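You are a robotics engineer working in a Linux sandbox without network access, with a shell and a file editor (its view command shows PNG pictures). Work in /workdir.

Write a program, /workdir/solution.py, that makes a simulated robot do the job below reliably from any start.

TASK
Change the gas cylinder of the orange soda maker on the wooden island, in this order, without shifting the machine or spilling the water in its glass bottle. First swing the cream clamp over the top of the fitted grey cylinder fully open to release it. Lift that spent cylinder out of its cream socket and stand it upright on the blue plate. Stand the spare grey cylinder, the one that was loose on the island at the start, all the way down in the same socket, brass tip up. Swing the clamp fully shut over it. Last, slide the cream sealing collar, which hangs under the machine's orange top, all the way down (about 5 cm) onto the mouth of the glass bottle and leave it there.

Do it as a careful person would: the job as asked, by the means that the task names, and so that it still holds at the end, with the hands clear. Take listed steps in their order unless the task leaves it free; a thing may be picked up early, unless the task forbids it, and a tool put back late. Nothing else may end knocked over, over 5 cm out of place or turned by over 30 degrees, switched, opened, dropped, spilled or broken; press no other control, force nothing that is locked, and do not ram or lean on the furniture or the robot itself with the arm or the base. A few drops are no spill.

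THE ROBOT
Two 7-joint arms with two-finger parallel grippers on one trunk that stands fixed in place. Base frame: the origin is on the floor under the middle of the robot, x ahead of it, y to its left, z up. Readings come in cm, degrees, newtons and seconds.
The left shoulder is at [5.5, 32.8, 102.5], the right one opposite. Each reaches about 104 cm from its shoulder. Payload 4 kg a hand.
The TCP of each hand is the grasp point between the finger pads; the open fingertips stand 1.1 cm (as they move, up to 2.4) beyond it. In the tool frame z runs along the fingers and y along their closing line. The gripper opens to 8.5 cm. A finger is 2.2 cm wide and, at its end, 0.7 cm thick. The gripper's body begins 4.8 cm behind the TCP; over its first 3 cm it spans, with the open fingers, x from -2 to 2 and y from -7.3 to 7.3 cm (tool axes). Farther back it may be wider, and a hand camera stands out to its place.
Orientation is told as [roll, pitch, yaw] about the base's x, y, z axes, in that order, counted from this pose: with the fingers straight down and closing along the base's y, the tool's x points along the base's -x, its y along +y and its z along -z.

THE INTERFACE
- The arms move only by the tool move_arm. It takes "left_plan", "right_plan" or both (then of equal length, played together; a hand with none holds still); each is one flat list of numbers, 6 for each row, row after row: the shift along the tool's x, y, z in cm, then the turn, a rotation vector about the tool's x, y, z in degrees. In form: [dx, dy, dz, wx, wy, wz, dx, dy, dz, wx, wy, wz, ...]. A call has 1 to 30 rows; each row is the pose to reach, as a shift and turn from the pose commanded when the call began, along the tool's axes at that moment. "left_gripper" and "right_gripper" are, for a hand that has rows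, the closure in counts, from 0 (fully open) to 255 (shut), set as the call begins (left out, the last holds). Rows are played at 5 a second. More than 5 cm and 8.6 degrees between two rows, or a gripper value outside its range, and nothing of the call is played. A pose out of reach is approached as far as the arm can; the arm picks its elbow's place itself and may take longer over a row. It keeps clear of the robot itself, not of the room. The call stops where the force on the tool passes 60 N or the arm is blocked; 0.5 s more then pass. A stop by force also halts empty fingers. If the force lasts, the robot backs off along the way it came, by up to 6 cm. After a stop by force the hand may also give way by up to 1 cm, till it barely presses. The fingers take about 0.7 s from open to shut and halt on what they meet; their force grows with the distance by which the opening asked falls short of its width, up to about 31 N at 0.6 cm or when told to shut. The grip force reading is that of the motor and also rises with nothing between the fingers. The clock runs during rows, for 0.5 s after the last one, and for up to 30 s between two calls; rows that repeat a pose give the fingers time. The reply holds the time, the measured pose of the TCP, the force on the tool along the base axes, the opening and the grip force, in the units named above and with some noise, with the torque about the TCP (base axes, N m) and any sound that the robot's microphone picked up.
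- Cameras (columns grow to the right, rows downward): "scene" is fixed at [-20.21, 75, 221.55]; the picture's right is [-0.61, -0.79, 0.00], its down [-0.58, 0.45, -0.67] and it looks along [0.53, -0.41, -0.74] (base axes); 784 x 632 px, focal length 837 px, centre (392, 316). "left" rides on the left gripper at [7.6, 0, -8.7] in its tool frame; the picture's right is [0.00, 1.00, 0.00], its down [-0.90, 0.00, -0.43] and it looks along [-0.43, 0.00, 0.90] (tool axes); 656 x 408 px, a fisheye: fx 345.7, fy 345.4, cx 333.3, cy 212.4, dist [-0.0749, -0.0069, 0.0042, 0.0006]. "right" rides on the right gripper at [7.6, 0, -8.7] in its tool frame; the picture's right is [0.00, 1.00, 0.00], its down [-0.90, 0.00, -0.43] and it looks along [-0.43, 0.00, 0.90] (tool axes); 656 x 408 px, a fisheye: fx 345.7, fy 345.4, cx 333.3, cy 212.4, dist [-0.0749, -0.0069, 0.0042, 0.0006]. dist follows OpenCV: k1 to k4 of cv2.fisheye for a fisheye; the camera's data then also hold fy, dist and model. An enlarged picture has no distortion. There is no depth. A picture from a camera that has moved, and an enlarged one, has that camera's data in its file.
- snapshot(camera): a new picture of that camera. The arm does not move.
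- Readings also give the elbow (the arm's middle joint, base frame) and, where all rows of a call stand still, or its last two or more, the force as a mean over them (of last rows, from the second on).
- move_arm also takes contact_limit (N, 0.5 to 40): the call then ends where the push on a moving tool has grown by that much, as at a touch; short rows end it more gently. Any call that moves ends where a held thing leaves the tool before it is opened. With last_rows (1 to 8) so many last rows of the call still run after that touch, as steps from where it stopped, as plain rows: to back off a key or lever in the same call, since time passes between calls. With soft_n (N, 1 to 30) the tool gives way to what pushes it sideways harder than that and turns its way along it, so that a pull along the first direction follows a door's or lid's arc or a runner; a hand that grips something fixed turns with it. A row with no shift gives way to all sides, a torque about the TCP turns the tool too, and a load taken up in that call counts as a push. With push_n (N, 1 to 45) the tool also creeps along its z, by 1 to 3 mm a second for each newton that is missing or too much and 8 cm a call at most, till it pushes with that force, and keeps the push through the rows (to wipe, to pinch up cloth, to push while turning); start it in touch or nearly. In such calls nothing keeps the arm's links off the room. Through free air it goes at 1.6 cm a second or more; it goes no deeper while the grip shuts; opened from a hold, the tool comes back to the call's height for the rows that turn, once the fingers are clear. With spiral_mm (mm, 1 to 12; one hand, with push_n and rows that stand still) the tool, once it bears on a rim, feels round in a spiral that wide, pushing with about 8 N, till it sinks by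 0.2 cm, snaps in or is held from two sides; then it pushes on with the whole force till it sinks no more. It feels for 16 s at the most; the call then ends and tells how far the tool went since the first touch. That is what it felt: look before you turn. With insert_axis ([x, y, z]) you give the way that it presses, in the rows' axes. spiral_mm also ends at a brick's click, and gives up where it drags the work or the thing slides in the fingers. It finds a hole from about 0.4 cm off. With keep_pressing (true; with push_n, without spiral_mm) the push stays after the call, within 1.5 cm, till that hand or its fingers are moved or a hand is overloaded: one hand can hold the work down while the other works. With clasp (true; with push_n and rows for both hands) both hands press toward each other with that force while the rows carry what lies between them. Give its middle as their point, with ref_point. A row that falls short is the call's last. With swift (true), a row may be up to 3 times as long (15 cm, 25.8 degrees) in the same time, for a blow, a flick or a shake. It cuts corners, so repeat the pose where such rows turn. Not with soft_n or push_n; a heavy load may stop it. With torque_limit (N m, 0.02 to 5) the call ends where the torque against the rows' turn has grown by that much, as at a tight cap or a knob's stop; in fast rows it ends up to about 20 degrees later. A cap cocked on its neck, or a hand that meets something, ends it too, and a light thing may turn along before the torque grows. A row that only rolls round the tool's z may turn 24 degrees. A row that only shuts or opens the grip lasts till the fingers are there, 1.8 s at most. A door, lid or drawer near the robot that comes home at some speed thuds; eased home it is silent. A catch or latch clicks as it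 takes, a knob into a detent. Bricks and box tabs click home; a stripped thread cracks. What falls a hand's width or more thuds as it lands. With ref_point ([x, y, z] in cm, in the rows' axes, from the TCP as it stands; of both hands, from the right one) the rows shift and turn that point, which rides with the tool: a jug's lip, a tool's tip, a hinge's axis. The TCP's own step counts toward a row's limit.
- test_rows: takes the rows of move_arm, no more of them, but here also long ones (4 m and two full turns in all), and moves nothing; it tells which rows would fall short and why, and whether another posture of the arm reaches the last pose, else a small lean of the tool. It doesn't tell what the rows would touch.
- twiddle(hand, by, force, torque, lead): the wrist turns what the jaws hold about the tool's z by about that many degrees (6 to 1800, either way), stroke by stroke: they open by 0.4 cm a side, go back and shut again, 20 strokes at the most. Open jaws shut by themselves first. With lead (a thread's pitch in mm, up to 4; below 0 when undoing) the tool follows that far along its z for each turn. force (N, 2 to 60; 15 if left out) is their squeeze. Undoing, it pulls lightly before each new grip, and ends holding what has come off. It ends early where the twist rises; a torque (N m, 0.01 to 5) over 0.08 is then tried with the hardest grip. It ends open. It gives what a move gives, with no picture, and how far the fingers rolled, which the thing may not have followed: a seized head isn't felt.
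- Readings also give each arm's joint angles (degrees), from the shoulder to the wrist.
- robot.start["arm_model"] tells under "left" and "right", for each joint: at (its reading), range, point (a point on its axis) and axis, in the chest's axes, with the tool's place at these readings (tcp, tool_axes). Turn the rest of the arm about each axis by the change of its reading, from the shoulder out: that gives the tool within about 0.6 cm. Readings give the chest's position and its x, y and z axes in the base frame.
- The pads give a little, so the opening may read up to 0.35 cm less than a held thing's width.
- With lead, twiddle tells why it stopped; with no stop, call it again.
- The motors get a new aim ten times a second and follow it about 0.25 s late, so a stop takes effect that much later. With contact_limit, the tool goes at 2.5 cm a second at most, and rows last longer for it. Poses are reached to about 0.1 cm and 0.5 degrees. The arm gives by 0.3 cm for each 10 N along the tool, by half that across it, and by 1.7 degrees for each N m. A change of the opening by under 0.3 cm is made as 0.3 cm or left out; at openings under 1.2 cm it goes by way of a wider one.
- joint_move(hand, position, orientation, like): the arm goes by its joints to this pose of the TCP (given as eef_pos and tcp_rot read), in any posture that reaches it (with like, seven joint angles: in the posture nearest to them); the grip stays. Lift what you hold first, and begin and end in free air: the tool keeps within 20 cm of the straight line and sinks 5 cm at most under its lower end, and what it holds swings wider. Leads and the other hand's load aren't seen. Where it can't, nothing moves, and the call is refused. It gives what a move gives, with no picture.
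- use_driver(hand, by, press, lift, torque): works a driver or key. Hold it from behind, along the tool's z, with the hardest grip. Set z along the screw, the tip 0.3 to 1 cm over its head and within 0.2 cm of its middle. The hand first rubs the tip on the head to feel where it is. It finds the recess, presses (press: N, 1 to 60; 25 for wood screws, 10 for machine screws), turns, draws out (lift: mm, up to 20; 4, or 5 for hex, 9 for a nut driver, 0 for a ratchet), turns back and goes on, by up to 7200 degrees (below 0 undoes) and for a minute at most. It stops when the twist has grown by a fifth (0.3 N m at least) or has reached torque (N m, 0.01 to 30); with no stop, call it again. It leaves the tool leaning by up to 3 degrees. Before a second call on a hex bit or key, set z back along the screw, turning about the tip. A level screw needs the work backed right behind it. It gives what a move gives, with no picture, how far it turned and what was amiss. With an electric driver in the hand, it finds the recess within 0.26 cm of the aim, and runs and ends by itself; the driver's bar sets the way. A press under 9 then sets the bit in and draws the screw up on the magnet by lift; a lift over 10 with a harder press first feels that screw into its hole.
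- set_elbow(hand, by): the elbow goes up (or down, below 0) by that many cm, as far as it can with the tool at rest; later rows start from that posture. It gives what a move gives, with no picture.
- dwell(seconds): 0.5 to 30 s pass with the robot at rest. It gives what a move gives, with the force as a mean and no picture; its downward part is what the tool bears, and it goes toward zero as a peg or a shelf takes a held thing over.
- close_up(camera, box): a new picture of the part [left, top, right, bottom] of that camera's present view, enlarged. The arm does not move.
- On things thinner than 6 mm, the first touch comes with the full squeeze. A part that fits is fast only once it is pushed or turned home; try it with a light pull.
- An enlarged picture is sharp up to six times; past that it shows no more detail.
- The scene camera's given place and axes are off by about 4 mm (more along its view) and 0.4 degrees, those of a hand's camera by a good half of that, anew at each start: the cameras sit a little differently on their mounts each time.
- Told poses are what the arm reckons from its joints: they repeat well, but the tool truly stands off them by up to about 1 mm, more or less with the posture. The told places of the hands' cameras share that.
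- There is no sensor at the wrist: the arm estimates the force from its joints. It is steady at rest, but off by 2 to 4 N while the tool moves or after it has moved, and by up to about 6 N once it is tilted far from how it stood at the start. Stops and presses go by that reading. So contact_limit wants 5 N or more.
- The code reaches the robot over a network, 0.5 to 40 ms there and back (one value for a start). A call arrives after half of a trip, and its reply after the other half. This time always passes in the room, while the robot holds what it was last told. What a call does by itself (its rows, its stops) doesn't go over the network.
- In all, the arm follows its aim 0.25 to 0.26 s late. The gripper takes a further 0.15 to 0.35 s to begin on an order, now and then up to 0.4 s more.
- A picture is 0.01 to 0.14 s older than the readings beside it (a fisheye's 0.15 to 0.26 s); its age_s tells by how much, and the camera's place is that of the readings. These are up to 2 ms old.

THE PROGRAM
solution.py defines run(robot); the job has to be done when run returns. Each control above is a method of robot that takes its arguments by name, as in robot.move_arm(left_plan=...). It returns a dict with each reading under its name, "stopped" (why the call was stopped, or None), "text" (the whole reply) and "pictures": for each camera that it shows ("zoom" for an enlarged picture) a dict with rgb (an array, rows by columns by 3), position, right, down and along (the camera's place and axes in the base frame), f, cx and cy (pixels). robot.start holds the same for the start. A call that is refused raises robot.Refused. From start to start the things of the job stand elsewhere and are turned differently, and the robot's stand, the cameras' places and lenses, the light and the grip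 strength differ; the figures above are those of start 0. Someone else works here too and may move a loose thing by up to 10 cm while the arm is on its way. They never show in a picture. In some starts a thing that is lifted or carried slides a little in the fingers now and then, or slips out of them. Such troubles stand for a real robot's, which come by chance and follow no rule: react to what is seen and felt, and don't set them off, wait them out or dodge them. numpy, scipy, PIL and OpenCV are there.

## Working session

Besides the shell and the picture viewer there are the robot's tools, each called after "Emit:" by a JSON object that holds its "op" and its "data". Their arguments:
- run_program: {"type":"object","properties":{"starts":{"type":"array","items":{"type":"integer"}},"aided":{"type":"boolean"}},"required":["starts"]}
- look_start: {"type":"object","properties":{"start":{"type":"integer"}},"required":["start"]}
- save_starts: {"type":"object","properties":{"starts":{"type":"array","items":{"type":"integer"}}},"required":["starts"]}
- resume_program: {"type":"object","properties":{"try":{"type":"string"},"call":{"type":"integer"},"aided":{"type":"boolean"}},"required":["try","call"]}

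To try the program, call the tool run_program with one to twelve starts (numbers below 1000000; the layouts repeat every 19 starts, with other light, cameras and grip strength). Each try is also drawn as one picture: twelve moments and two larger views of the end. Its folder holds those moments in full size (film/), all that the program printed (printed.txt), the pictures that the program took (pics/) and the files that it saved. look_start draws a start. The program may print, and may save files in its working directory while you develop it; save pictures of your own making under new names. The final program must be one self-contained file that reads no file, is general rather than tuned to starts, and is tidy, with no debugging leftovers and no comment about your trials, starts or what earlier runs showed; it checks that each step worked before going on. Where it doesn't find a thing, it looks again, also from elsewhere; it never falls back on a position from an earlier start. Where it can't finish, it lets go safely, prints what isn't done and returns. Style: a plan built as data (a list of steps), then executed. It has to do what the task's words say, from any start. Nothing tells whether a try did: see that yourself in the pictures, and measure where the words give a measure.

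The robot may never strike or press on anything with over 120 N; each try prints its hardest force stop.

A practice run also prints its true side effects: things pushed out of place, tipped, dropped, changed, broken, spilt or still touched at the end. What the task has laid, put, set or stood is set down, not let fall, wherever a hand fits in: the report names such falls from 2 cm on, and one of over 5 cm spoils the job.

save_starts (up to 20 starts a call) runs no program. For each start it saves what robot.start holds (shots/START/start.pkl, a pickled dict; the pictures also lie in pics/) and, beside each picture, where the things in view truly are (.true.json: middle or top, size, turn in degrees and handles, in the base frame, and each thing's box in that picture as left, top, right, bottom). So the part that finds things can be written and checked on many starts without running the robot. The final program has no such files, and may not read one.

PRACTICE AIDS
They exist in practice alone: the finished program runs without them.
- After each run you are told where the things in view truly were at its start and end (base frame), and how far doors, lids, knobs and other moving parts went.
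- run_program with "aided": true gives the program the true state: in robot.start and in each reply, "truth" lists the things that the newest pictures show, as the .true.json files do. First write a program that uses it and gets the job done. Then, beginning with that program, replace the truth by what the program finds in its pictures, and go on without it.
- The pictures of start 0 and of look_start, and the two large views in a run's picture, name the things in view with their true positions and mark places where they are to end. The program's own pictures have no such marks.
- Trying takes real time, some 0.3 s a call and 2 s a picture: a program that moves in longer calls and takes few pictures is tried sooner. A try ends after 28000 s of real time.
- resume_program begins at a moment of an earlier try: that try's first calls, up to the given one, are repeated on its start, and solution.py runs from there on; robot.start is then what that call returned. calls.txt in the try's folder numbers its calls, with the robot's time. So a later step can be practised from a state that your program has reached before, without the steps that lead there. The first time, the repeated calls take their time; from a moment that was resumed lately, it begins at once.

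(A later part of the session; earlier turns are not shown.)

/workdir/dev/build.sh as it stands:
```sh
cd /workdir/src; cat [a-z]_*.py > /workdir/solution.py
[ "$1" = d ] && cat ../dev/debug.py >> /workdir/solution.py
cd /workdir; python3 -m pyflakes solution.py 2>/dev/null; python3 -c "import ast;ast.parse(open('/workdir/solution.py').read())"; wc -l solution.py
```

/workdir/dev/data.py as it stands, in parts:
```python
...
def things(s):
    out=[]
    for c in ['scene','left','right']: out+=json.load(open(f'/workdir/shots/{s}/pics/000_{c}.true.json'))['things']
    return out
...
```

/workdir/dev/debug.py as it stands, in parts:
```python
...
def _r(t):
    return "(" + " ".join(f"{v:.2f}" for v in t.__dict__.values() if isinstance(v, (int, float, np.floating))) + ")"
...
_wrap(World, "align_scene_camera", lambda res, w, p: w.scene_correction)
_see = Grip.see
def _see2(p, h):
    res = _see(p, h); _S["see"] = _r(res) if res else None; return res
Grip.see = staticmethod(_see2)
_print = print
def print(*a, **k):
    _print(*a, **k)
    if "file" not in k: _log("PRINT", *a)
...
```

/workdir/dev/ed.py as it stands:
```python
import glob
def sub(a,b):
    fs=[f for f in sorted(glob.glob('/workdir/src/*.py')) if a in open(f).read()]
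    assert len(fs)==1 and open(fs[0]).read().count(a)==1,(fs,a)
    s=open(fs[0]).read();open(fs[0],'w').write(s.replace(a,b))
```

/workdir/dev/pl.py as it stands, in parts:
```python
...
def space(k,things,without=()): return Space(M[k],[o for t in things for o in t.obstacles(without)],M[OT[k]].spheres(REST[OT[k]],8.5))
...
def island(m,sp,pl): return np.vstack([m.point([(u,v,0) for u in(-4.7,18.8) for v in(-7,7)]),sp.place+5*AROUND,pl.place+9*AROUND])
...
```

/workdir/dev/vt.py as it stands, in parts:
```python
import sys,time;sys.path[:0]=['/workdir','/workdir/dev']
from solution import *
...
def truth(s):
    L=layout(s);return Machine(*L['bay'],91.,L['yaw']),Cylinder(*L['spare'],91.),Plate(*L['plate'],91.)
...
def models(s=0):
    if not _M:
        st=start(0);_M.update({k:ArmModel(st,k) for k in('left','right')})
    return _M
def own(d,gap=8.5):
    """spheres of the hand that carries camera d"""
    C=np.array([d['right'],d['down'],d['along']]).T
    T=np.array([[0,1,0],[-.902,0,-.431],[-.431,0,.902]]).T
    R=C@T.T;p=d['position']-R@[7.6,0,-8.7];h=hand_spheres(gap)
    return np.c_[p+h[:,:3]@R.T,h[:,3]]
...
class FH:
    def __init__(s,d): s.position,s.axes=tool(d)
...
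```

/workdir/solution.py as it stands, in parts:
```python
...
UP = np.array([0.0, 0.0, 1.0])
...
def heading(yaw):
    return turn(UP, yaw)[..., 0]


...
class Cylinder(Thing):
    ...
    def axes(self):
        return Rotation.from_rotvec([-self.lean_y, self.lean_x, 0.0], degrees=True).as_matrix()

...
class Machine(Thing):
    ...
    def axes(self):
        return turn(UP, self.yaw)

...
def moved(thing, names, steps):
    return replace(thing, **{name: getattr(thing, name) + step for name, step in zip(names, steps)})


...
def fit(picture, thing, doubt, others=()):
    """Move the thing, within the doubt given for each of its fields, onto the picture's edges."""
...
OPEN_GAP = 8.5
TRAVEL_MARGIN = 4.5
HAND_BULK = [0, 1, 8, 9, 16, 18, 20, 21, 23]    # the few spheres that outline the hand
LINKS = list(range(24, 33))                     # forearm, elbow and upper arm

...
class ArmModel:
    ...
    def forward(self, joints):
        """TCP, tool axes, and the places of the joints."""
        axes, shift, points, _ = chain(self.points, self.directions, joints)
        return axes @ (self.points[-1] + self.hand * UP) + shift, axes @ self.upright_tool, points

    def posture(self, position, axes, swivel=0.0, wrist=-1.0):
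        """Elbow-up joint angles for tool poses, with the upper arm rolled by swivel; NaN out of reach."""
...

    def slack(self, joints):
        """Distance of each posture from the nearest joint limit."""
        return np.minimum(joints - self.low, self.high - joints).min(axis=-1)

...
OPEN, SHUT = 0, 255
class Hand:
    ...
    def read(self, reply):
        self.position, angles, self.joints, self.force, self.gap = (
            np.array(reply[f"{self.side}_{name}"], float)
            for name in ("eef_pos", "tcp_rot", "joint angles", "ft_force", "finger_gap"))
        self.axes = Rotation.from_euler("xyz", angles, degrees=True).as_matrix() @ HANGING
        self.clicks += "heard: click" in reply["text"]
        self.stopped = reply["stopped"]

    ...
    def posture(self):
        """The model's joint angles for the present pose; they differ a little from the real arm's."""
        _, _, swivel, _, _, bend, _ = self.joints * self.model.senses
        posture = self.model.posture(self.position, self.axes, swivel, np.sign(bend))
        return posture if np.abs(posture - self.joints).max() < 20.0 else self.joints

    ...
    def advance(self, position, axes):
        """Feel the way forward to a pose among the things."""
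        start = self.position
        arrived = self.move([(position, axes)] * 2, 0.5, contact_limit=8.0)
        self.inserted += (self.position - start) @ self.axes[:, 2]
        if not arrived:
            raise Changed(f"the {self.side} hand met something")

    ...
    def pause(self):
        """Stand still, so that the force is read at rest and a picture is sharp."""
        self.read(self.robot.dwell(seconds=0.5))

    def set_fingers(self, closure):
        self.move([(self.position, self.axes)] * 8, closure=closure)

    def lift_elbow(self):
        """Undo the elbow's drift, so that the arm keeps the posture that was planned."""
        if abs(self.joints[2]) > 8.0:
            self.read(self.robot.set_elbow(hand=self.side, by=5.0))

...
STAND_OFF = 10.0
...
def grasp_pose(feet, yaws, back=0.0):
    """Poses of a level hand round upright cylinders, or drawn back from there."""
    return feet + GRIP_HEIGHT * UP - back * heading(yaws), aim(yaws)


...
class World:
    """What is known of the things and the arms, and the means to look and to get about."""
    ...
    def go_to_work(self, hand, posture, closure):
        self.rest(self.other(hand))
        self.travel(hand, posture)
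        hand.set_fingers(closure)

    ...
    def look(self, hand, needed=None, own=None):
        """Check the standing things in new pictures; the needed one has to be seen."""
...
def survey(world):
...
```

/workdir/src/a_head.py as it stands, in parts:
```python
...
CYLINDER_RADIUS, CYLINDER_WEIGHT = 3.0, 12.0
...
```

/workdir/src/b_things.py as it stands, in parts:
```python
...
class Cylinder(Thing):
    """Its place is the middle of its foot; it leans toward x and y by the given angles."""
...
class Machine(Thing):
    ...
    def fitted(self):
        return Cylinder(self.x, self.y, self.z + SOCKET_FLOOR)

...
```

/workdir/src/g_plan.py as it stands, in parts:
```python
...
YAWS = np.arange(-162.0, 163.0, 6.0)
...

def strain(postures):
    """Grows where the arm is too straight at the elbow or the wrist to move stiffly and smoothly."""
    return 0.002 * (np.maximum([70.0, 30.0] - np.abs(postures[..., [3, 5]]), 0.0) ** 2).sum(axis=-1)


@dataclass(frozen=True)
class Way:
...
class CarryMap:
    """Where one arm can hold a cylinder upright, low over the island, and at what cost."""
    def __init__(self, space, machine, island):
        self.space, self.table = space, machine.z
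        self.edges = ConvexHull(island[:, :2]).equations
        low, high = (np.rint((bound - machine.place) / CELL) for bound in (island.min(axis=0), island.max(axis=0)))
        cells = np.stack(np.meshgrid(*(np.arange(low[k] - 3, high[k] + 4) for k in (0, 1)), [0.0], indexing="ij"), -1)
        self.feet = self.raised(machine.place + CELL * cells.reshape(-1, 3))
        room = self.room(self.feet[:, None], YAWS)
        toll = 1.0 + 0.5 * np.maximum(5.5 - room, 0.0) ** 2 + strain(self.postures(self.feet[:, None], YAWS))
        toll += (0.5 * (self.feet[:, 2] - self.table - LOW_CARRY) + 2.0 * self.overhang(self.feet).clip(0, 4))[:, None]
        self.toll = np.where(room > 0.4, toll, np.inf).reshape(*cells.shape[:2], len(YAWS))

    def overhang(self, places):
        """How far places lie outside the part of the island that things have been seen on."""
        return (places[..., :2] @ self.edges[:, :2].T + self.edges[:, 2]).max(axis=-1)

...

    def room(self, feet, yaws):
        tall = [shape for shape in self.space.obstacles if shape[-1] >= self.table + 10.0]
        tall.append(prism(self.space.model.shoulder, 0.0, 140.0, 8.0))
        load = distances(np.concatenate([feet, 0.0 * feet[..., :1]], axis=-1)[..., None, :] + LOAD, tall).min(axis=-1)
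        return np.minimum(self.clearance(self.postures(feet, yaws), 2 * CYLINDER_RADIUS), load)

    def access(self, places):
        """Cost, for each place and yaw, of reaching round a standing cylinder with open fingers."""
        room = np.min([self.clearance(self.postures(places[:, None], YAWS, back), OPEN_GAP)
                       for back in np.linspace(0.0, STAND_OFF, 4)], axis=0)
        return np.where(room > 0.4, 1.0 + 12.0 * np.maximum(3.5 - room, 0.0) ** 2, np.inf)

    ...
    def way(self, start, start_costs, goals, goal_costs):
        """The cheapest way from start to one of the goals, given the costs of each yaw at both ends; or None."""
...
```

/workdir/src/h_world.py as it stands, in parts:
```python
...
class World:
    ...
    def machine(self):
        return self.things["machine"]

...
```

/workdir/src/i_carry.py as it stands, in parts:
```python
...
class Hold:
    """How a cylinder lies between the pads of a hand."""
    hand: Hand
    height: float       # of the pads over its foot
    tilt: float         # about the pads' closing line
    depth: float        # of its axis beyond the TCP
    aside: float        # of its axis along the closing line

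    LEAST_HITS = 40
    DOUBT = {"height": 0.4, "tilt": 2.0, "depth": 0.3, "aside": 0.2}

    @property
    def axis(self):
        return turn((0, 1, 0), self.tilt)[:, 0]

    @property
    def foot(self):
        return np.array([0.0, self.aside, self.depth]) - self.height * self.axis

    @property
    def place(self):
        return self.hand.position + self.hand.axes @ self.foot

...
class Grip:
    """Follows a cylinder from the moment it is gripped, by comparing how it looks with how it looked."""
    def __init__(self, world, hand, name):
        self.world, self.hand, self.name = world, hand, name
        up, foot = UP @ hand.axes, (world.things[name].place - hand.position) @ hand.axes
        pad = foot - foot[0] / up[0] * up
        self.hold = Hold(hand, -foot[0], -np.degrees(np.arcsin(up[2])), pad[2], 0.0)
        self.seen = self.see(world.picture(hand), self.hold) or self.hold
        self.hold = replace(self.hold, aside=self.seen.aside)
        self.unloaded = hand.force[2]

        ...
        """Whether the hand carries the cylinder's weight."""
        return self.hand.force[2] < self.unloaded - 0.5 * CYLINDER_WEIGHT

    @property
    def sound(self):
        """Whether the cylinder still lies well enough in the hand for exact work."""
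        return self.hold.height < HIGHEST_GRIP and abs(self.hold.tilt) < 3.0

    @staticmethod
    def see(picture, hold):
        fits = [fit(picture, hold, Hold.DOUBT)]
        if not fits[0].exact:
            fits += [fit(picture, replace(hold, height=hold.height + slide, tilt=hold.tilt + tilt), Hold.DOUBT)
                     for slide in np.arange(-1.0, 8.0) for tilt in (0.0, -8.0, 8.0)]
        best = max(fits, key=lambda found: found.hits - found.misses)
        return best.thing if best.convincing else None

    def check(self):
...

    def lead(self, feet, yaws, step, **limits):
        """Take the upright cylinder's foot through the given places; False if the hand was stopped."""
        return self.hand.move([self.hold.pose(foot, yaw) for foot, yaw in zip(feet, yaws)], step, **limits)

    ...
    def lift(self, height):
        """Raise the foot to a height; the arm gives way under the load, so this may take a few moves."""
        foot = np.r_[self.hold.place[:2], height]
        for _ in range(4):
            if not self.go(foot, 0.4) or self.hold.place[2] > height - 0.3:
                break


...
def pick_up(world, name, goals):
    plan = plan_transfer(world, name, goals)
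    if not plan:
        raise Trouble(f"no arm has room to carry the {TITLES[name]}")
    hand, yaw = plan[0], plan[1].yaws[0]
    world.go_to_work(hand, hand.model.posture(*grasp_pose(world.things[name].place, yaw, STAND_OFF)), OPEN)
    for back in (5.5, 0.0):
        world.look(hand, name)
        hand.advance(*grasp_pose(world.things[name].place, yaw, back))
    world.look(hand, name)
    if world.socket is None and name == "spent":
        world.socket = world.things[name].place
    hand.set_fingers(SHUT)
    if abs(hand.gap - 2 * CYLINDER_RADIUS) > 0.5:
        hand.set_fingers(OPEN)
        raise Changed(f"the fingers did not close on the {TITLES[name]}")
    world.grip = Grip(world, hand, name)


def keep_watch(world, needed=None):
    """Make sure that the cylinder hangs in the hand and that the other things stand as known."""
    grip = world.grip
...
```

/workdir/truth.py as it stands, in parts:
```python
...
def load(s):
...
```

View /workdir/v/a.png

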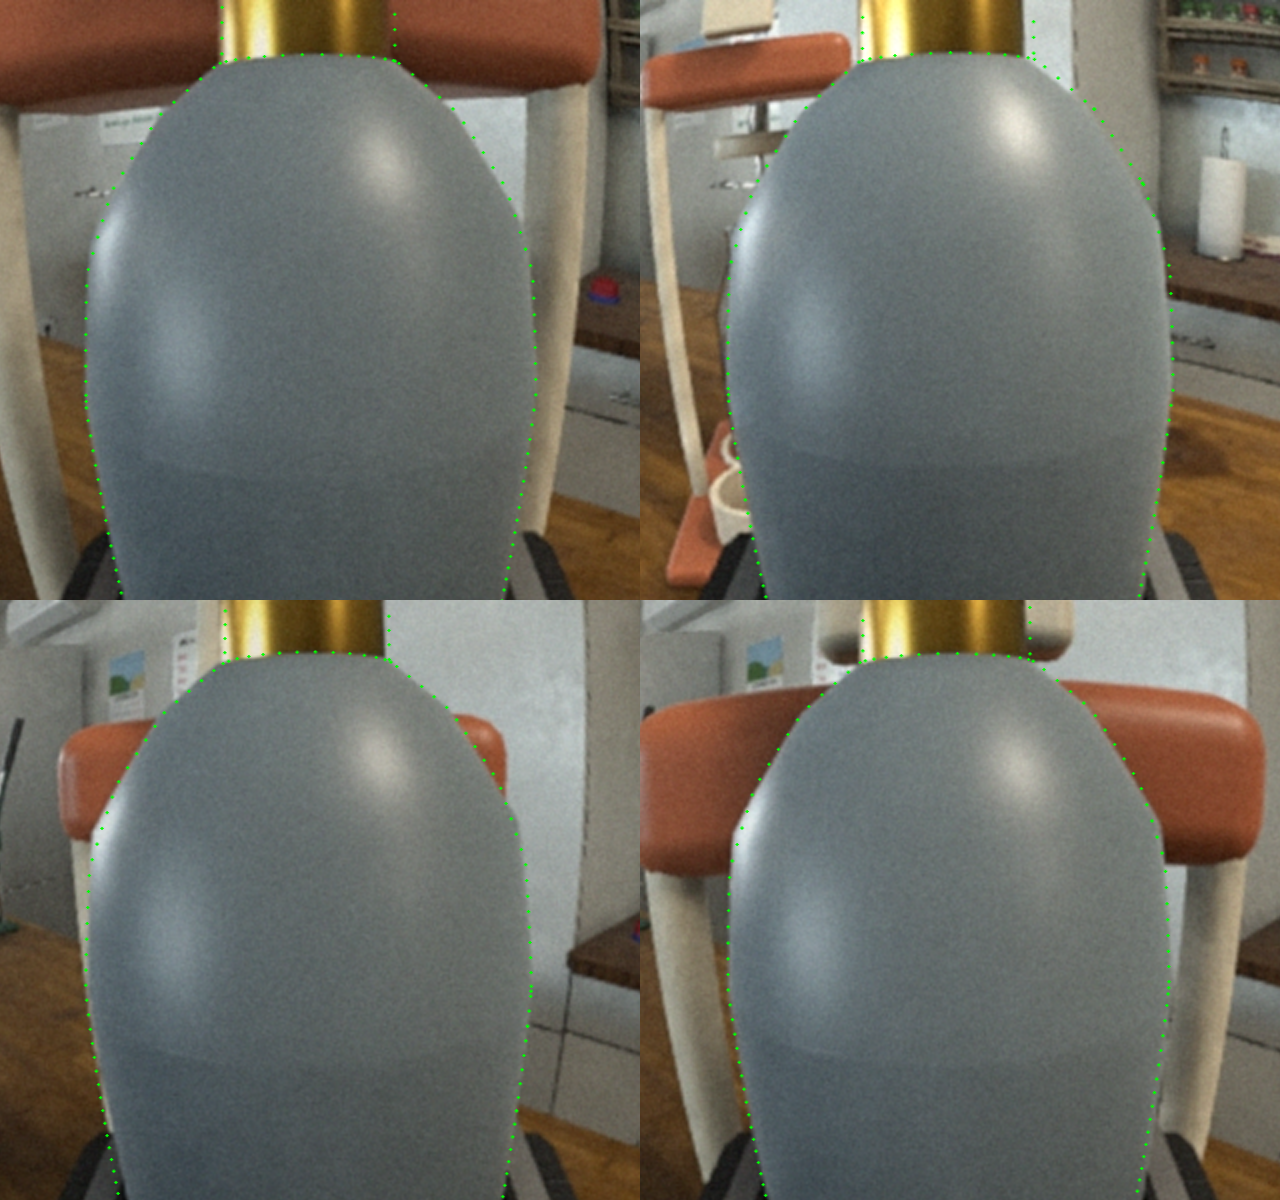

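```bash
cd /workdir; python3 - <<'E'
import sys;sys.path.insert(0,'/workdir/dev')
from ed import sub
sub("""    def slack(self, joints):""","""    def shoulder_torque(self, joints, load):
        \"\"\"What the arm's own weight and a load ask of the joint that raises the upper arm, in N m.\"\"\"
        tcp, _, points = self.forward(joints)
        moment = (ELBOW_WEIGHT * (points[..., 3, :] - self.shoulder) + WRIST_WEIGHT * (points[..., 5, :] - self.shoulder)
                  + (HAND_WEIGHT + load) * (tcp - self.shoulder))
        return np.abs((moment * heading(joints[..., 0] * self.senses[0])).sum(axis=-1)) / 100.0

    def slack(self, joints):""")
sub("""TRAVEL_MARGIN = 4.5
""","""TRAVEL_MARGIN = 4.5
ELBOW_WEIGHT, WRIST_WEIGHT, HAND_WEIGHT = 19.4, 19.1, 10.7      # the arm's weight, shared out to three points
""")
sub("""    aside: float        # of its axis along the closing line

    LEAST_HITS = 40
    DOUBT = {"height": 0.4, "tilt": 2.0, "depth": 0.3, "aside": 0.2}
""","""    aside: float = 0.0  # of its axis along the closing line

    LEAST_HITS = 40
""")
s=open('/workdir/src/i_carry.py').read()
a=s.index("        self.hold = Hold(hand, -foot[0]");b=s.index("    @property\n    def bearing")
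s=s[:a]+"""        self.hold = Hold(hand, -foot[0], -np.degrees(np.arcsin(up[2])), pad[2])
        self.seen = fit(world.picture(hand), self.hold, {"height": 0.3, "depth": 0.2, "aside": 0.3}).thing
        self.unloaded = hand.force[2]

"""+s[b:]
a=s.index("    @staticmethod\n    def see");b=s.index("    def lead(")
s=s[:a]+'''    def see(self, picture):
        """The best fit of the cylinder as slid along the pads and tilted about them."""
        best = fit(picture, self.seen, {"height": 0.4, "tilt": 0.7})
        if best.hits < 2 * best.misses or not best.convincing:
            for slide, tilt in itertools.product(np.arange(-1.0, 8.0), (0.0, -7.0, 7.0)):
                found = fit(picture, moved(self.seen, ("height", "tilt"), (slide, tilt)), {"height": 0.4, "tilt": 2.0})
                if found.hits - found.misses > best.hits - best.misses + 8:
                    best = found
        return best

    def check(self):
        """Take up any clear slide or tilt of the cylinder in the hand; returns the hand's picture."""
        picture = self.world.picture(self.hand)
        found = self.see(picture)
        for name, least in (("height", 0.12), ("tilt", 2.0)):
            change = getattr(found.thing, name) - getattr(self.seen, name)
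            if found.convincing and abs(change) > least:
                self.hold, self.seen = (moved(hold, [name], [change]) for hold in (self.hold, self.seen))
        self.world.things[self.name] = self.hold.cylinder
        return picture

'''+s[b:]
open('/workdir/src/i_carry.py','w').write(s)
sub("""    if world.socket is None and name == "spent":
        world.socket = world.things[name].place
    hand.set_fingers(SHUT)
""","""    hand.set_fingers(SHUT)
""")
sub("""    world.grip = Grip(world, hand, name)
""","""    world.grip = Grip(world, hand, name)
    if world.socket is None and name == "spent":
        # The pads centre the cylinder, so what looks like an offset is the camera's own.
        world.socket = world.things[name].place - world.grip.seen.aside * hand.axes[:, 1]
""")
d=open('/workdir/dev/debug.py').read()
a=d.index("_see = Grip.see");b=d.index("_print = print")
d=d[:a]+"""_see = Grip.see
def _see2(g, p):
    res = _see(g, p); _S["see"] = f"{_r(res.thing)} {res.hits}/{res.misses} ref {_r(g.seen)}"; return res
Grip.see = _see2
"""+d[b:]
open('/workdir/dev/debug.py','w').write(d)
E
cat > dev/torque.py <<'E'

def run(robot):
    world=World(robot);survey(world);hand=world.hands[0];name="spare";yaw=-15.
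    world.go_to_work(hand, hand.model.posture(*grasp_pose(world.things[name].place, yaw, STAND_OFF)), OPEN)
    for back in (5.5, 0.0):
        world.look(hand, name); hand.advance(*grasp_pose(world.things[name].place, yaw, back))
    world.look(hand, name); hand.set_fingers(SHUT); g=world.grip=Grip(world,hand,name);g.lift(92.5)
    for yaw,r0 in((-15.,80),(20.,74),(55.,66)):
        for r in range(r0,102,2):
            foot=np.array([5.5,32.8,92.])+r*heading(-19.)
            g.lead([foot]*2,[yaw]*2,1.);z0=g.hold.place[2];f0=hand.force[2];hand.lift_elbow();t=robot.dwell(seconds=.5)['time']
            g.lead([foot+3*UP]*2,[yaw]*2,.4);s=hand.stopped;hand.pause()
            print(yaw,r,f"tau {hand.model.shoulder_torque(hand.posture,12.):.1f} z {z0:.1f}>{g.hold.place[2]:.1f} F {f0} {hand.force[2]} u {g.unloaded}",hand.joints.round()[:4],bool(s))
            if g.hold.place[2]<93.5: break
        g.lead([np.array([5.5,32.8,92.5])+(r-10)*heading(-19.)]*2,[yaw]*2,1.);g.lift(92.5)
E
sh dev/build.sh; cat dev/torque.py >> solution.py; cat > dev/t.py <<'E'
from vt import *
M=models()
for k,q,f in(('right',[32,66,-7,40,44,-18,-36],3.8),('right',[30,66,0,38,81,-61,-74],5.5),('left',[27,51,5,70,-80,-68,57],12)):
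    q=np.array(q,float);print(M[k].shoulder_torque(q,0),M[k].shoulder_torque(q,f),M[k].shoulder_torque(q,12))
E
cd dev; python3 t.py
```

```text
1533 solution.py
31.08704115616837 34.82664924621623 42.89632986158265
29.666566123926913 34.315111598747066 39.80884715989816
25.2670908467957 33.72799730140971 33.72799730140971
```

Emit:
{"op": "run_program", "data": {"starts": [19], "aided": true}}

```text
start 19: the program ran to its end; ended at 104 s after 72 calls; force stops 0; side effects: gas cylinder is still touched; picture: runs/015_start19/film.png
truly, at the start (base frame, cm): soda maker cylinder clamp middle [83.2, 28.3, 123.7], turned to -0.0 degrees (shut 0.0, open 100.0); soda gas cylinder middle [83.2, 28.6, 107.8], turned 0.0 degrees; side plate middle [40.4, 32.0, 92.1], turned 9.0 degrees; soda gas cylinder middle [75.7, 2.4, 106.0], turned -161.0 degrees; soda maker cylinder bay top [83.2, 28.6, 92.8], turned -180.0 degrees; soda maker sealing head middle [83.2, 41.8, 117.4], slid to 0.06 (shut 0.0, open 5.3)
truly, at the end (base frame, cm): soda maker cylinder clamp middle [83.2, 28.3, 123.7], turned to -0.0 degrees (shut 0.0, open 100.0); soda gas cylinder middle [83.2, 28.6, 107.8], turned 0.0 degrees; side plate middle [40.4, 32.0, 92.1], turned 9.0 degrees; soda gas cylinder middle [59.0, 14.5, 106.3], turned -90.0 degrees; soda maker cylinder bay top [83.2, 28.6, 92.8], turned -180.0 degrees; soda maker sealing head middle [83.2, 41.8, 117.4], slid to 0.06 (shut 0.0, open 5.3); soda maker middle [83.2, 35.5, 107.7], turned -180.0 degrees; soda maker gas button middle [83.2, 39.8, 124.8], slid to -0.0 (shut 0.0, open 0.3); soda carafe middle [83.2, 40.8, 101.9], turned -135.0 degrees
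truly, parts that move: soda maker cylinder clamp turns from 0 (shut) to 100 (open) degrees: -0 at the start, -0 to -0 on the way, -0 at the end; soda maker sealing head slides from 0 (shut) to 53 (open) mm: 0.6 at the start, 0.6 to 0.6 on the way, 0.6 at the end; soda maker gas button slides from 0 (shut) to 3 (open) mm: -0 at the start, -0 to -0 on the way, -0 at the end
-15.0 80 tau 32.5 z 93.4>93.4 F 2.5 -12.7 u -1.3 [23. 39.  2. 96.] False
20.0 74 tau 31.0 z 93.2>93.2 F 26.9 9.4 u -1.3 [44. 44.  6. 86.] False
55.0 66 tau 32.3 z 92.6>93.0 F 20.3 -11.0 u -1.3 [50. 59.  8. 54.] False
```

```bash
cd /workdir; python3 - <<'E'
s=open('dev/torque.py').read()
s=s.replace("            foot=np.array([5.5,32.8,92.])","            g.check();foot=np.array([5.5,32.8,92.])").replace("if g.hold.place[2]<93.5: break","if g.hold.place[2]<93.5 and r>r0: break").replace("g.lift(92.5)\n    for","g.lift(92.5);g.check();g.lift(92.5)\n    for")
s=s.replace("((-15.,80),(20.,74),(55.,66))","((-15.,80),(20.,74),(55.,62))").replace("""u {g.unloaded}",""","""h {g.hold.height:.1f}",""")
open('dev/torque.py','w').write(s)
E
sh dev/build.sh; cat dev/torque.py >> solution.py
```

```text
1533 solution.py
```

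Emit:
{"op": "run_program", "data": {"starts": [38], "aided": true}}

```text
start 38: the program ran to its end; ended at 209 s after 163 calls; force stops 0; side effects: gas cylinder is still touched; picture: runs/016_start38/film.png
truly, at the start (base frame, cm): soda maker cylinder clamp middle [83.2, 28.3, 123.7], turned to -0.0 degrees (shut 0.0, open 100.0); soda gas cylinder middle [83.2, 28.6, 107.8], turned 0.0 degrees; side plate middle [40.4, 32.0, 92.1], turned 9.0 degrees; soda gas cylinder middle [75.7, 2.4, 106.0], turned -161.0 degrees; soda maker sealing head middle [83.2, 41.8, 117.4], slid to 0.06 (shut 0.0, open 5.3)
truly, at the end (base frame, cm): soda maker cylinder clamp middle [83.2, 28.3, 123.7], turned to -0.0 degrees (shut 0.0, open 100.0); soda gas cylinder middle [83.2, 28.6, 107.8], turned 0.0 degrees; side plate middle [40.4, 32.0, 92.1], turned 9.0 degrees; soda gas cylinder middle [66.0, 12.2, 107.5], turned -91.0 degrees; soda maker cylinder bay top [83.2, 28.6, 92.8], turned -180.0 degrees; soda maker sealing head middle [83.2, 41.8, 117.4], slid to 0.06 (shut 0.0, open 5.3); soda maker middle [83.2, 35.5, 107.7], turned -180.0 degrees; soda maker gas button middle [83.2, 39.8, 124.8], slid to -0.0 (shut 0.0, open 0.3); soda carafe middle [83.2, 40.8, 101.9], turned -135.0 degrees
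truly, parts that move: soda maker cylinder clamp turns from 0 (shut) to 100 (open) degrees: -0 at the start, -0 to -0 on the way, -0 at the end; soda maker sealing head slides from 0 (shut) to 53 (open) mm: 0.6 at the start, 0.6 to 0.6 on the way, 0.6 at the end; soda maker gas button slides from 0 (shut) to 3 (open) mm: -0 at the start, -0 to -0 on the way, -0 at the end
-15.0 80 tau 32.3 z 92.0>94.9 F -12.6 -12.7 h 19.0 [23. 38.  2. 96.] False
-15.0 82 tau 33.4 z 92.0>95.0 F -12.7 -12.7 h 19.0 [23. 40.  2. 92.] False
-15.0 84 tau 34.4 z 92.0>95.0 F -12.7 -13.0 h 19.0 [23. 42.  2. 87.] False
-15.0 86 tau 36.0 z 91.0>91.1 F -10.5 -7.6 h 19.0 [23. 47.  3. 82.] True
20.0 74 tau 30.8 z 92.0>95.0 F -12.7 -10.5 h 19.0 [45. 43.  8. 85.] False
20.0 76 tau 31.8 z 92.0>95.0 F -11.7 -11.8 h 19.0 [44. 45.  8. 82.] False
20.0 78 tau 32.9 z 92.1>94.9 F -12.8 -11.6 h 19.0 [44. 47.  8. 76.] False
20.0 80 tau 34.1 z 92.1>95.0 F -11.4 -12.6 h 19.0 [42. 49.  8. 71.] False
20.0 82 tau 35.6 z 91.6>91.2 F -12.5 -12.0 h 19.0 [41. 54.  7. 67.] True
55.0 62 tau 29.8 z 92.0>95.0 F -12.1 -12.2 h 19.0 [52. 52.  8. 66.] False
55.0 64 tau 30.9 z 92.0>95.0 F -11.8 -14.9 h 19.0 [51. 54.  8. 60.] False
55.0 66 tau 32.0 z 92.0>95.0 F -12.4 -13.6 h 19.0 [50. 57.  8. 54.] False
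55.0 68 tau 33.0 z 92.0>95.0 F -13.1 -13.4 h 19.0 [49. 60.  8. 49.] False
55.0 70 tau 34.3 z 92.0>95.0 F -10.3 -12.4 h 19.0 [48. 63.  8. 40.] False
55.0 72 tau 35.3 z 92.0>95.1 F -12.7 -13.8 h 19.0 [46. 67.  8. 32.] False
55.0 74 tau 36.9 z 91.1>91.2 F -10.6 -11.5 h 19.0 [45. 76.  7. 19.] True
```

```bash
cd /workdir; python3 - <<'E'
import sys;sys.path.insert(0,'/workdir/dev')
from ed import sub
sub("""def strain(postures):
    \"\"\"Grows where the arm is too straight at the elbow or the wrist to move stiffly and smoothly.\"\"\"
    return 0.002 * (np.maximum([70.0, 30.0] - np.abs(postures[..., [3, 5]]), 0.0) ** 2).sum(axis=-1)


""","")
sub("""        toll = 1.0 + 0.5 * np.maximum(5.5 - room, 0.0) ** 2 + strain(self.postures(self.feet[:, None], YAWS))
""","""        toll = 1.0 + 0.5 * np.maximum(5.5 - room, 0.0) ** 2 + self.strain(self.feet[:, None], YAWS)
""")
sub("""    def room(self, feet, yaws):""","""    def strain(self, feet, yaws):
        \"\"\"Cost of a nearly straight elbow or wrist, and of a reach at which the shoulder can hardly lift the load.\"\"\"
        postures = self.postures(feet, yaws)
        straight = 0.002 * (np.maximum([60.0, 30.0] - np.abs(postures[..., [3, 5]]), 0.0) ** 2).sum(axis=-1)
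        reserve = SHOULDER_TORQUE - self.space.model.shoulder_torque(postures, CYLINDER_WEIGHT)
        return np.where(reserve > 0.0, straight + np.maximum(2.0 - reserve, 0.0) ** 2, np.inf)

    def room(self, feet, yaws):""")
sub("""        return np.where(room > 0.4, 1.0 + 12.0 * np.maximum(3.5 - room, 0.0) ** 2, np.inf)""",
"""        cost = 1.0 + 12.0 * np.maximum(3.5 - room, 0.0) ** 2 + 8.0 * self.strain(places[:, None], YAWS)
        return np.where(room > 0.4, cost, np.inf)""")
sub("""shared out to three points
""","""shared out to three points
SHOULDER_TORQUE = 34.4                          # N m, with a small reserve
""")
E
sh dev/build.sh; cd dev; cat > t.py <<'E'
from pl import *
def carry(m,things,isl,a,b):
    out=[]
    for k in M:
        c=CarryMap(space(k,things),m,isl);w=c.way(a,c.access(a[None])[0],b[None],c.access(b[None]))
        out.append(f"{k[0]}{w.cost:.0f}({w.yaws[0]:.0f}>{w.yaws[-1]:.0f} r{c.room(w.feet,w.yaws).min():.1f} t{M[k].shoulder_torque(c.postures(w.feet,w.yaws),12).max():.1f} o{c.overhang(w.feet).max():.0f})" if w else k[0]+'-')
    return ' '.join(out)
for s in range(int(sys.argv[1]),19,2):
    m,sp,pl=truth(s);mo=replace(m,clamp=100);on=Cylinder(pl.x,pl.y,91.5);isl=island(m,sp,pl)
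    print(s,m.place[:2],'| out',carry(m,[mo,sp,pl],isl,m.fitted.place,on.place),'| in',carry(m,[mo,on,pl],isl,sp.place,m.fitted.place))
E
python3 t.py 0 > /tmp/a & python3 t.py 1 > /tmp/b; wait; cat /tmp/a /tmp/b | sort -n
```

```text
1537 solution.py
0 [83.2 28.6] | out l194(42>60 r1.2 t33.9 o-7) r- | in l197(12>42 r1.2 t33.9 o-5) r-
1 [71.4 19.6] | out l158(60>90 r1.2 t32.4 o-8) r- | in l165(-24>48 r1.2 t34.0 o-5) r-
2 [ 64.4 -24.9] | out l- r117(36>66 r1.2 t31.0 o-5) | in l- r99(36>42 r1.2 t22.6 o-5)
3 [71.7 33.5] | out l215(36>78 r1.2 t26.4 o-7) r- | in l103(48>72 r1.2 t31.9 o-4) r-
4 [ 54.3 -23.6] | out l221(-6>24 r1.2 t32.1 o-1) r- | in l- r87(48>48 r1.2 t17.4 o-5)
5 [65.9 32.2] | out l288(36>114 r1.2 t23.4 o-7) r- | in l106(42>72 r1.2 t29.0 o-4) r-
6 [ 52.2 -38.6] | out l- r108(48>72 r1.2 t20.8 o-1) | in l- r97(24>42 r1.2 t22.9 o-4)
7 [60.8 30.2] | out l155(54>96 r1.2 t23.6 o-4) r- | in l117(42>66 r1.2 t28.1 o-5) r-
8 [ 64.4 -20.6] | out l212(-6>6 r1.2 t33.9 o-5) r107(36>66 r1.2 t28.6 o-1) | in l- r95(42>42 r1.2 t22.6 o-5)
9 [ 69.4 -22.3] | out l- r- | in l- r83(48>48 r1.2 t26.0 o-5)
10 [75.5 15.5] | out l194(48>-60 r1.2 t33.4 o-7) r- | in l168(-24>48 r1.2 t33.4 o-5) r-
11 [84.7 20.5] | out l- r- | in l- r-
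12 [67.5 12.8] | out l187(48>78 r1.2 t30.4 o0) r- | in l135(-12>48 r1.2 t32.6 o-3) r98(66>78 r1.2 t33.0 o-4)
13 [86.1 26.1] | out l- r- | in l- r-
14 [63.1 36.7] | out l173(48>108 r1.2 t22.9 o-6) r- | in l96(60>72 r1.2 t30.4 o-5) r-
15 [83.9 35.4] | out l205(42>72 r1.2 t33.6 o-1) r- | in l190(-12>42 r1.2 t33.6 o-5) r-
16 [65.3 10.6] | out l185(48>72 r1.2 t30.1 o0) r151(84>66 r1.2 t33.2 o0) | in l- r94(42>84 r1.2 t32.4 o-4)
17 [78.1 20. ] | out l174(48>84 r1.2 t33.6 o-8) r- | in l- r-
18 [70.5 27.6] | out l135(66>90 r1.2 t31.2 o-8) r- | in l126(0>66 r1.2 t32.4 o-5) r-
```

```bash
cd /workdir; python3 - <<'E'
import sys;sys.path.insert(0,'/workdir/dev')
from ed import sub
sub("""    def __init__(self, space, machine, island):
        self.space, self.table = space, machine.z
""","""    def __init__(self, space, swivel, machine, island):
        self.space, self.swivel, self.table = space, swivel, machine.z
""")
sub("self.space.model.posture(*grasp_pose(feet, yaws, back))","self.space.model.posture(*grasp_pose(feet, yaws, back), self.swivel)")
sub("Where one arm can hold a cylinder upright, low over the island, and at what cost.","Where one arm, with its elbow swung out by swivel, can hold a cylinder upright low over the island.")
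E
sh dev/build.sh; cd dev; cat > t.py <<'E'
from pl import *
def carry(m,things,isl,a,b):
    out=[]
    for k in M:
      for sw in (0,-25,25,-45,45):
        c=CarryMap(space(k,things),sw,m,isl);w=c.way(a,c.access(a[None])[0],b[None],c.access(b[None]))
        if w: out.append((w.cost,f"{k[0]}{sw}:{w.cost:.0f}({w.yaws[0]:.0f}>{w.yaws[-1]:.0f} t{M[k].shoulder_torque(c.postures(w.feet,w.yaws),12).max():.1f})"))
    return ' '.join(o for _,o in sorted(out)[:4])
for s in range(int(sys.argv[1]),19,2):
    m,sp,pl=truth(s);mo=replace(m,clamp=100);on=Cylinder(pl.x,pl.y,91.5);isl=island(m,sp,pl)
    print(s,'out',carry(m,[mo,sp,pl],isl,m.fitted.place,on.place),'| in',carry(m,[mo,on,pl],isl,sp.place,m.fitted.place))
    if s in(9,11): print(s,'out w/o spare',carry(m,[mo,pl],isl,m.fitted.place,on.place))
E
time (python3 t.py 0 > /tmp/a & python3 t.py 1 > /tmp/b; wait); cat /tmp/a /tmp/b | sort -n
```

```text
1537 solution.py
0 out l45:142(48>84 t31.9) l25:149(48>78 t33.2) l0:194(42>60 t33.9) l-25:249(36>-60 t34.0) | in l45:132(30>48 t31.9) l25:147(24>48 t33.2) l0:197(12>42 t33.9)
1 out l45:146(66>96 t31.6) l25:146(66>96 t32.5) r45:156(72>90 t33.7) l0:158(60>90 t32.4) | in r45:113(72>72 t33.1) l45:133(6>60 t32.5) l25:140(-12>60 t32.9) l-25:148(-42>48 t32.9)
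2 out r-25:117(36>66 t31.3) r0:117(36>66 t31.0) r25:117(36>66 t29.3) r45:117(36>66 t27.3) | in r25:99(42>42 t19.9) r45:99(42>42 t17.3) r0:99(36>42 t22.6) r-25:100(18>42 t23.8)
3 out l0:215(36>78 t26.4) l25:215(36>78 t24.0) l45:216(36>84 t21.5) l-25:260(36>72 t27.5) | in l25:99(60>78 t31.8) l45:99(60>78 t30.9) l0:103(48>72 t31.9) l-25:122(30>60 t31.0)
4 out l-25:212(-6>18 t33.1) l-45:219(-6>-48 t33.2) l0:221(-6>24 t32.1) | in r0:87(48>48 t17.4) r25:87(48>48 t14.9) r45:87(48>48 t12.8) r-25:112(30>48 t20.1)
5 out l25:239(36>126 t20.7) l45:243(36>126 t18.1) l0:288(36>114 t23.4) l-25:394(36>-30 t24.6) | in l45:92(60>84 t28.9) l25:94(54>78 t28.9) l0:106(42>72 t29.0) l-25:128(18>48 t27.4)
6 out r25:107(48>72 t18.1) r45:107(48>72 t15.5) r0:108(48>72 t20.8) r-25:161(36>72 t22.1) | in r45:96(42>42 t22.6) r25:97(36>42 t23.0) r0:97(24>42 t22.9) r-25:105(0>36 t21.4)
7 out l25:155(54>96 t21.1) l45:155(54>96 t18.8) l0:155(54>96 t23.6) l-25:190(48>90 t24.1) | in l45:90(54>84 t27.4) r45:93(78>78 t32.4) l25:96(54>78 t28.7) l0:117(42>66 t28.1)
8 out r-25:107(36>66 t29.3) r0:107(36>66 t28.6) r25:107(36>66 t26.4) r45:107(36>66 t24.1) | in r0:95(42>42 t22.6) r25:95(42>42 t19.9) r45:95(42>42 t17.3) r-25:96(24>42 t23.6)
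9 out  | in r-25:83(48>48 t27.1) r0:83(48>48 t26.0) r25:83(48>48 t23.5) r45:83(48>48 t21.0)
9 out w/o spare 
10 out r45:142(60>60 t32.8) l45:146(48>90 t30.6) l25:162(48>78 t31.9) r25:172(48>54 t34.0) | in r45:125(60>60 t32.8) l45:133(6>48 t31.7) l25:135(-6>48 t32.3) r25:162(48>48 t34.0)
11 out  | in l45:167(30>42 t33.5) l25:219(30>36 t33.6)
11 out w/o spare l45:180(42>66 t33.5) l25:230(36>60 t33.6)
12 out l25:186(60>78 t31.3) l45:186(60>78 t30.4) l0:187(48>78 t30.4) l-25:229(42>72 t30.6) | in r45:81(78>90 t31.9) r25:83(78>84 t32.1) r0:98(66>78 t33.0) r-45:109(60>72 t33.1)
13 out l45:223(36>42 t31.9) l25:234(36>42 t33.4) | in l45:159(30>42 t33.1) l25:217(18>36 t33.4)
14 out l25:149(48>120 t20.2) l45:151(54>120 t18.7) l0:173(48>108 t22.9) l-25:312(48>-30 t24.3) | in l45:80(66>84 t28.5) l25:80(66>84 t29.8) l0:96(60>72 t30.4) l-25:116(42>60 t28.8)
15 out l45:166(48>72 t31.2) l25:168(48>72 t32.7) l0:205(42>72 t33.6) l-45:252(36>12 t33.6) | in l45:127(24>48 t31.9) l25:134(12>48 t32.7) l0:190(-12>42 t33.6) l-45:228(-6>36 t33.6)
16 out r45:137(90>66 t31.3) r25:137(90>72 t32.3) r0:151(84>66 t33.2) r-25:154(78>78 t33.1) | in r45:89(66>90 t31.5) r25:89(60>90 t32.2) r0:94(42>84 t32.4) r-45:101(42>78 t32.5)
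17 out l25:156(48>84 t32.1) l45:156(48>84 t30.7) l0:174(48>84 t33.6) l-25:214(42>-42 t33.7) | in 
18 out l45:122(72>96 t29.9) l25:122(72>96 t31.0) l0:135(66>90 t31.2) l-25:172(48>-42 t29.5) | in l45:116(24>72 t32.1) l25:117(18>72 t32.5) l0:126(0>66 t32.4) l-25:136(-6>48 t32.4)
real	2m13.593s
user	3m59.918s
sys	0m10.089s
```

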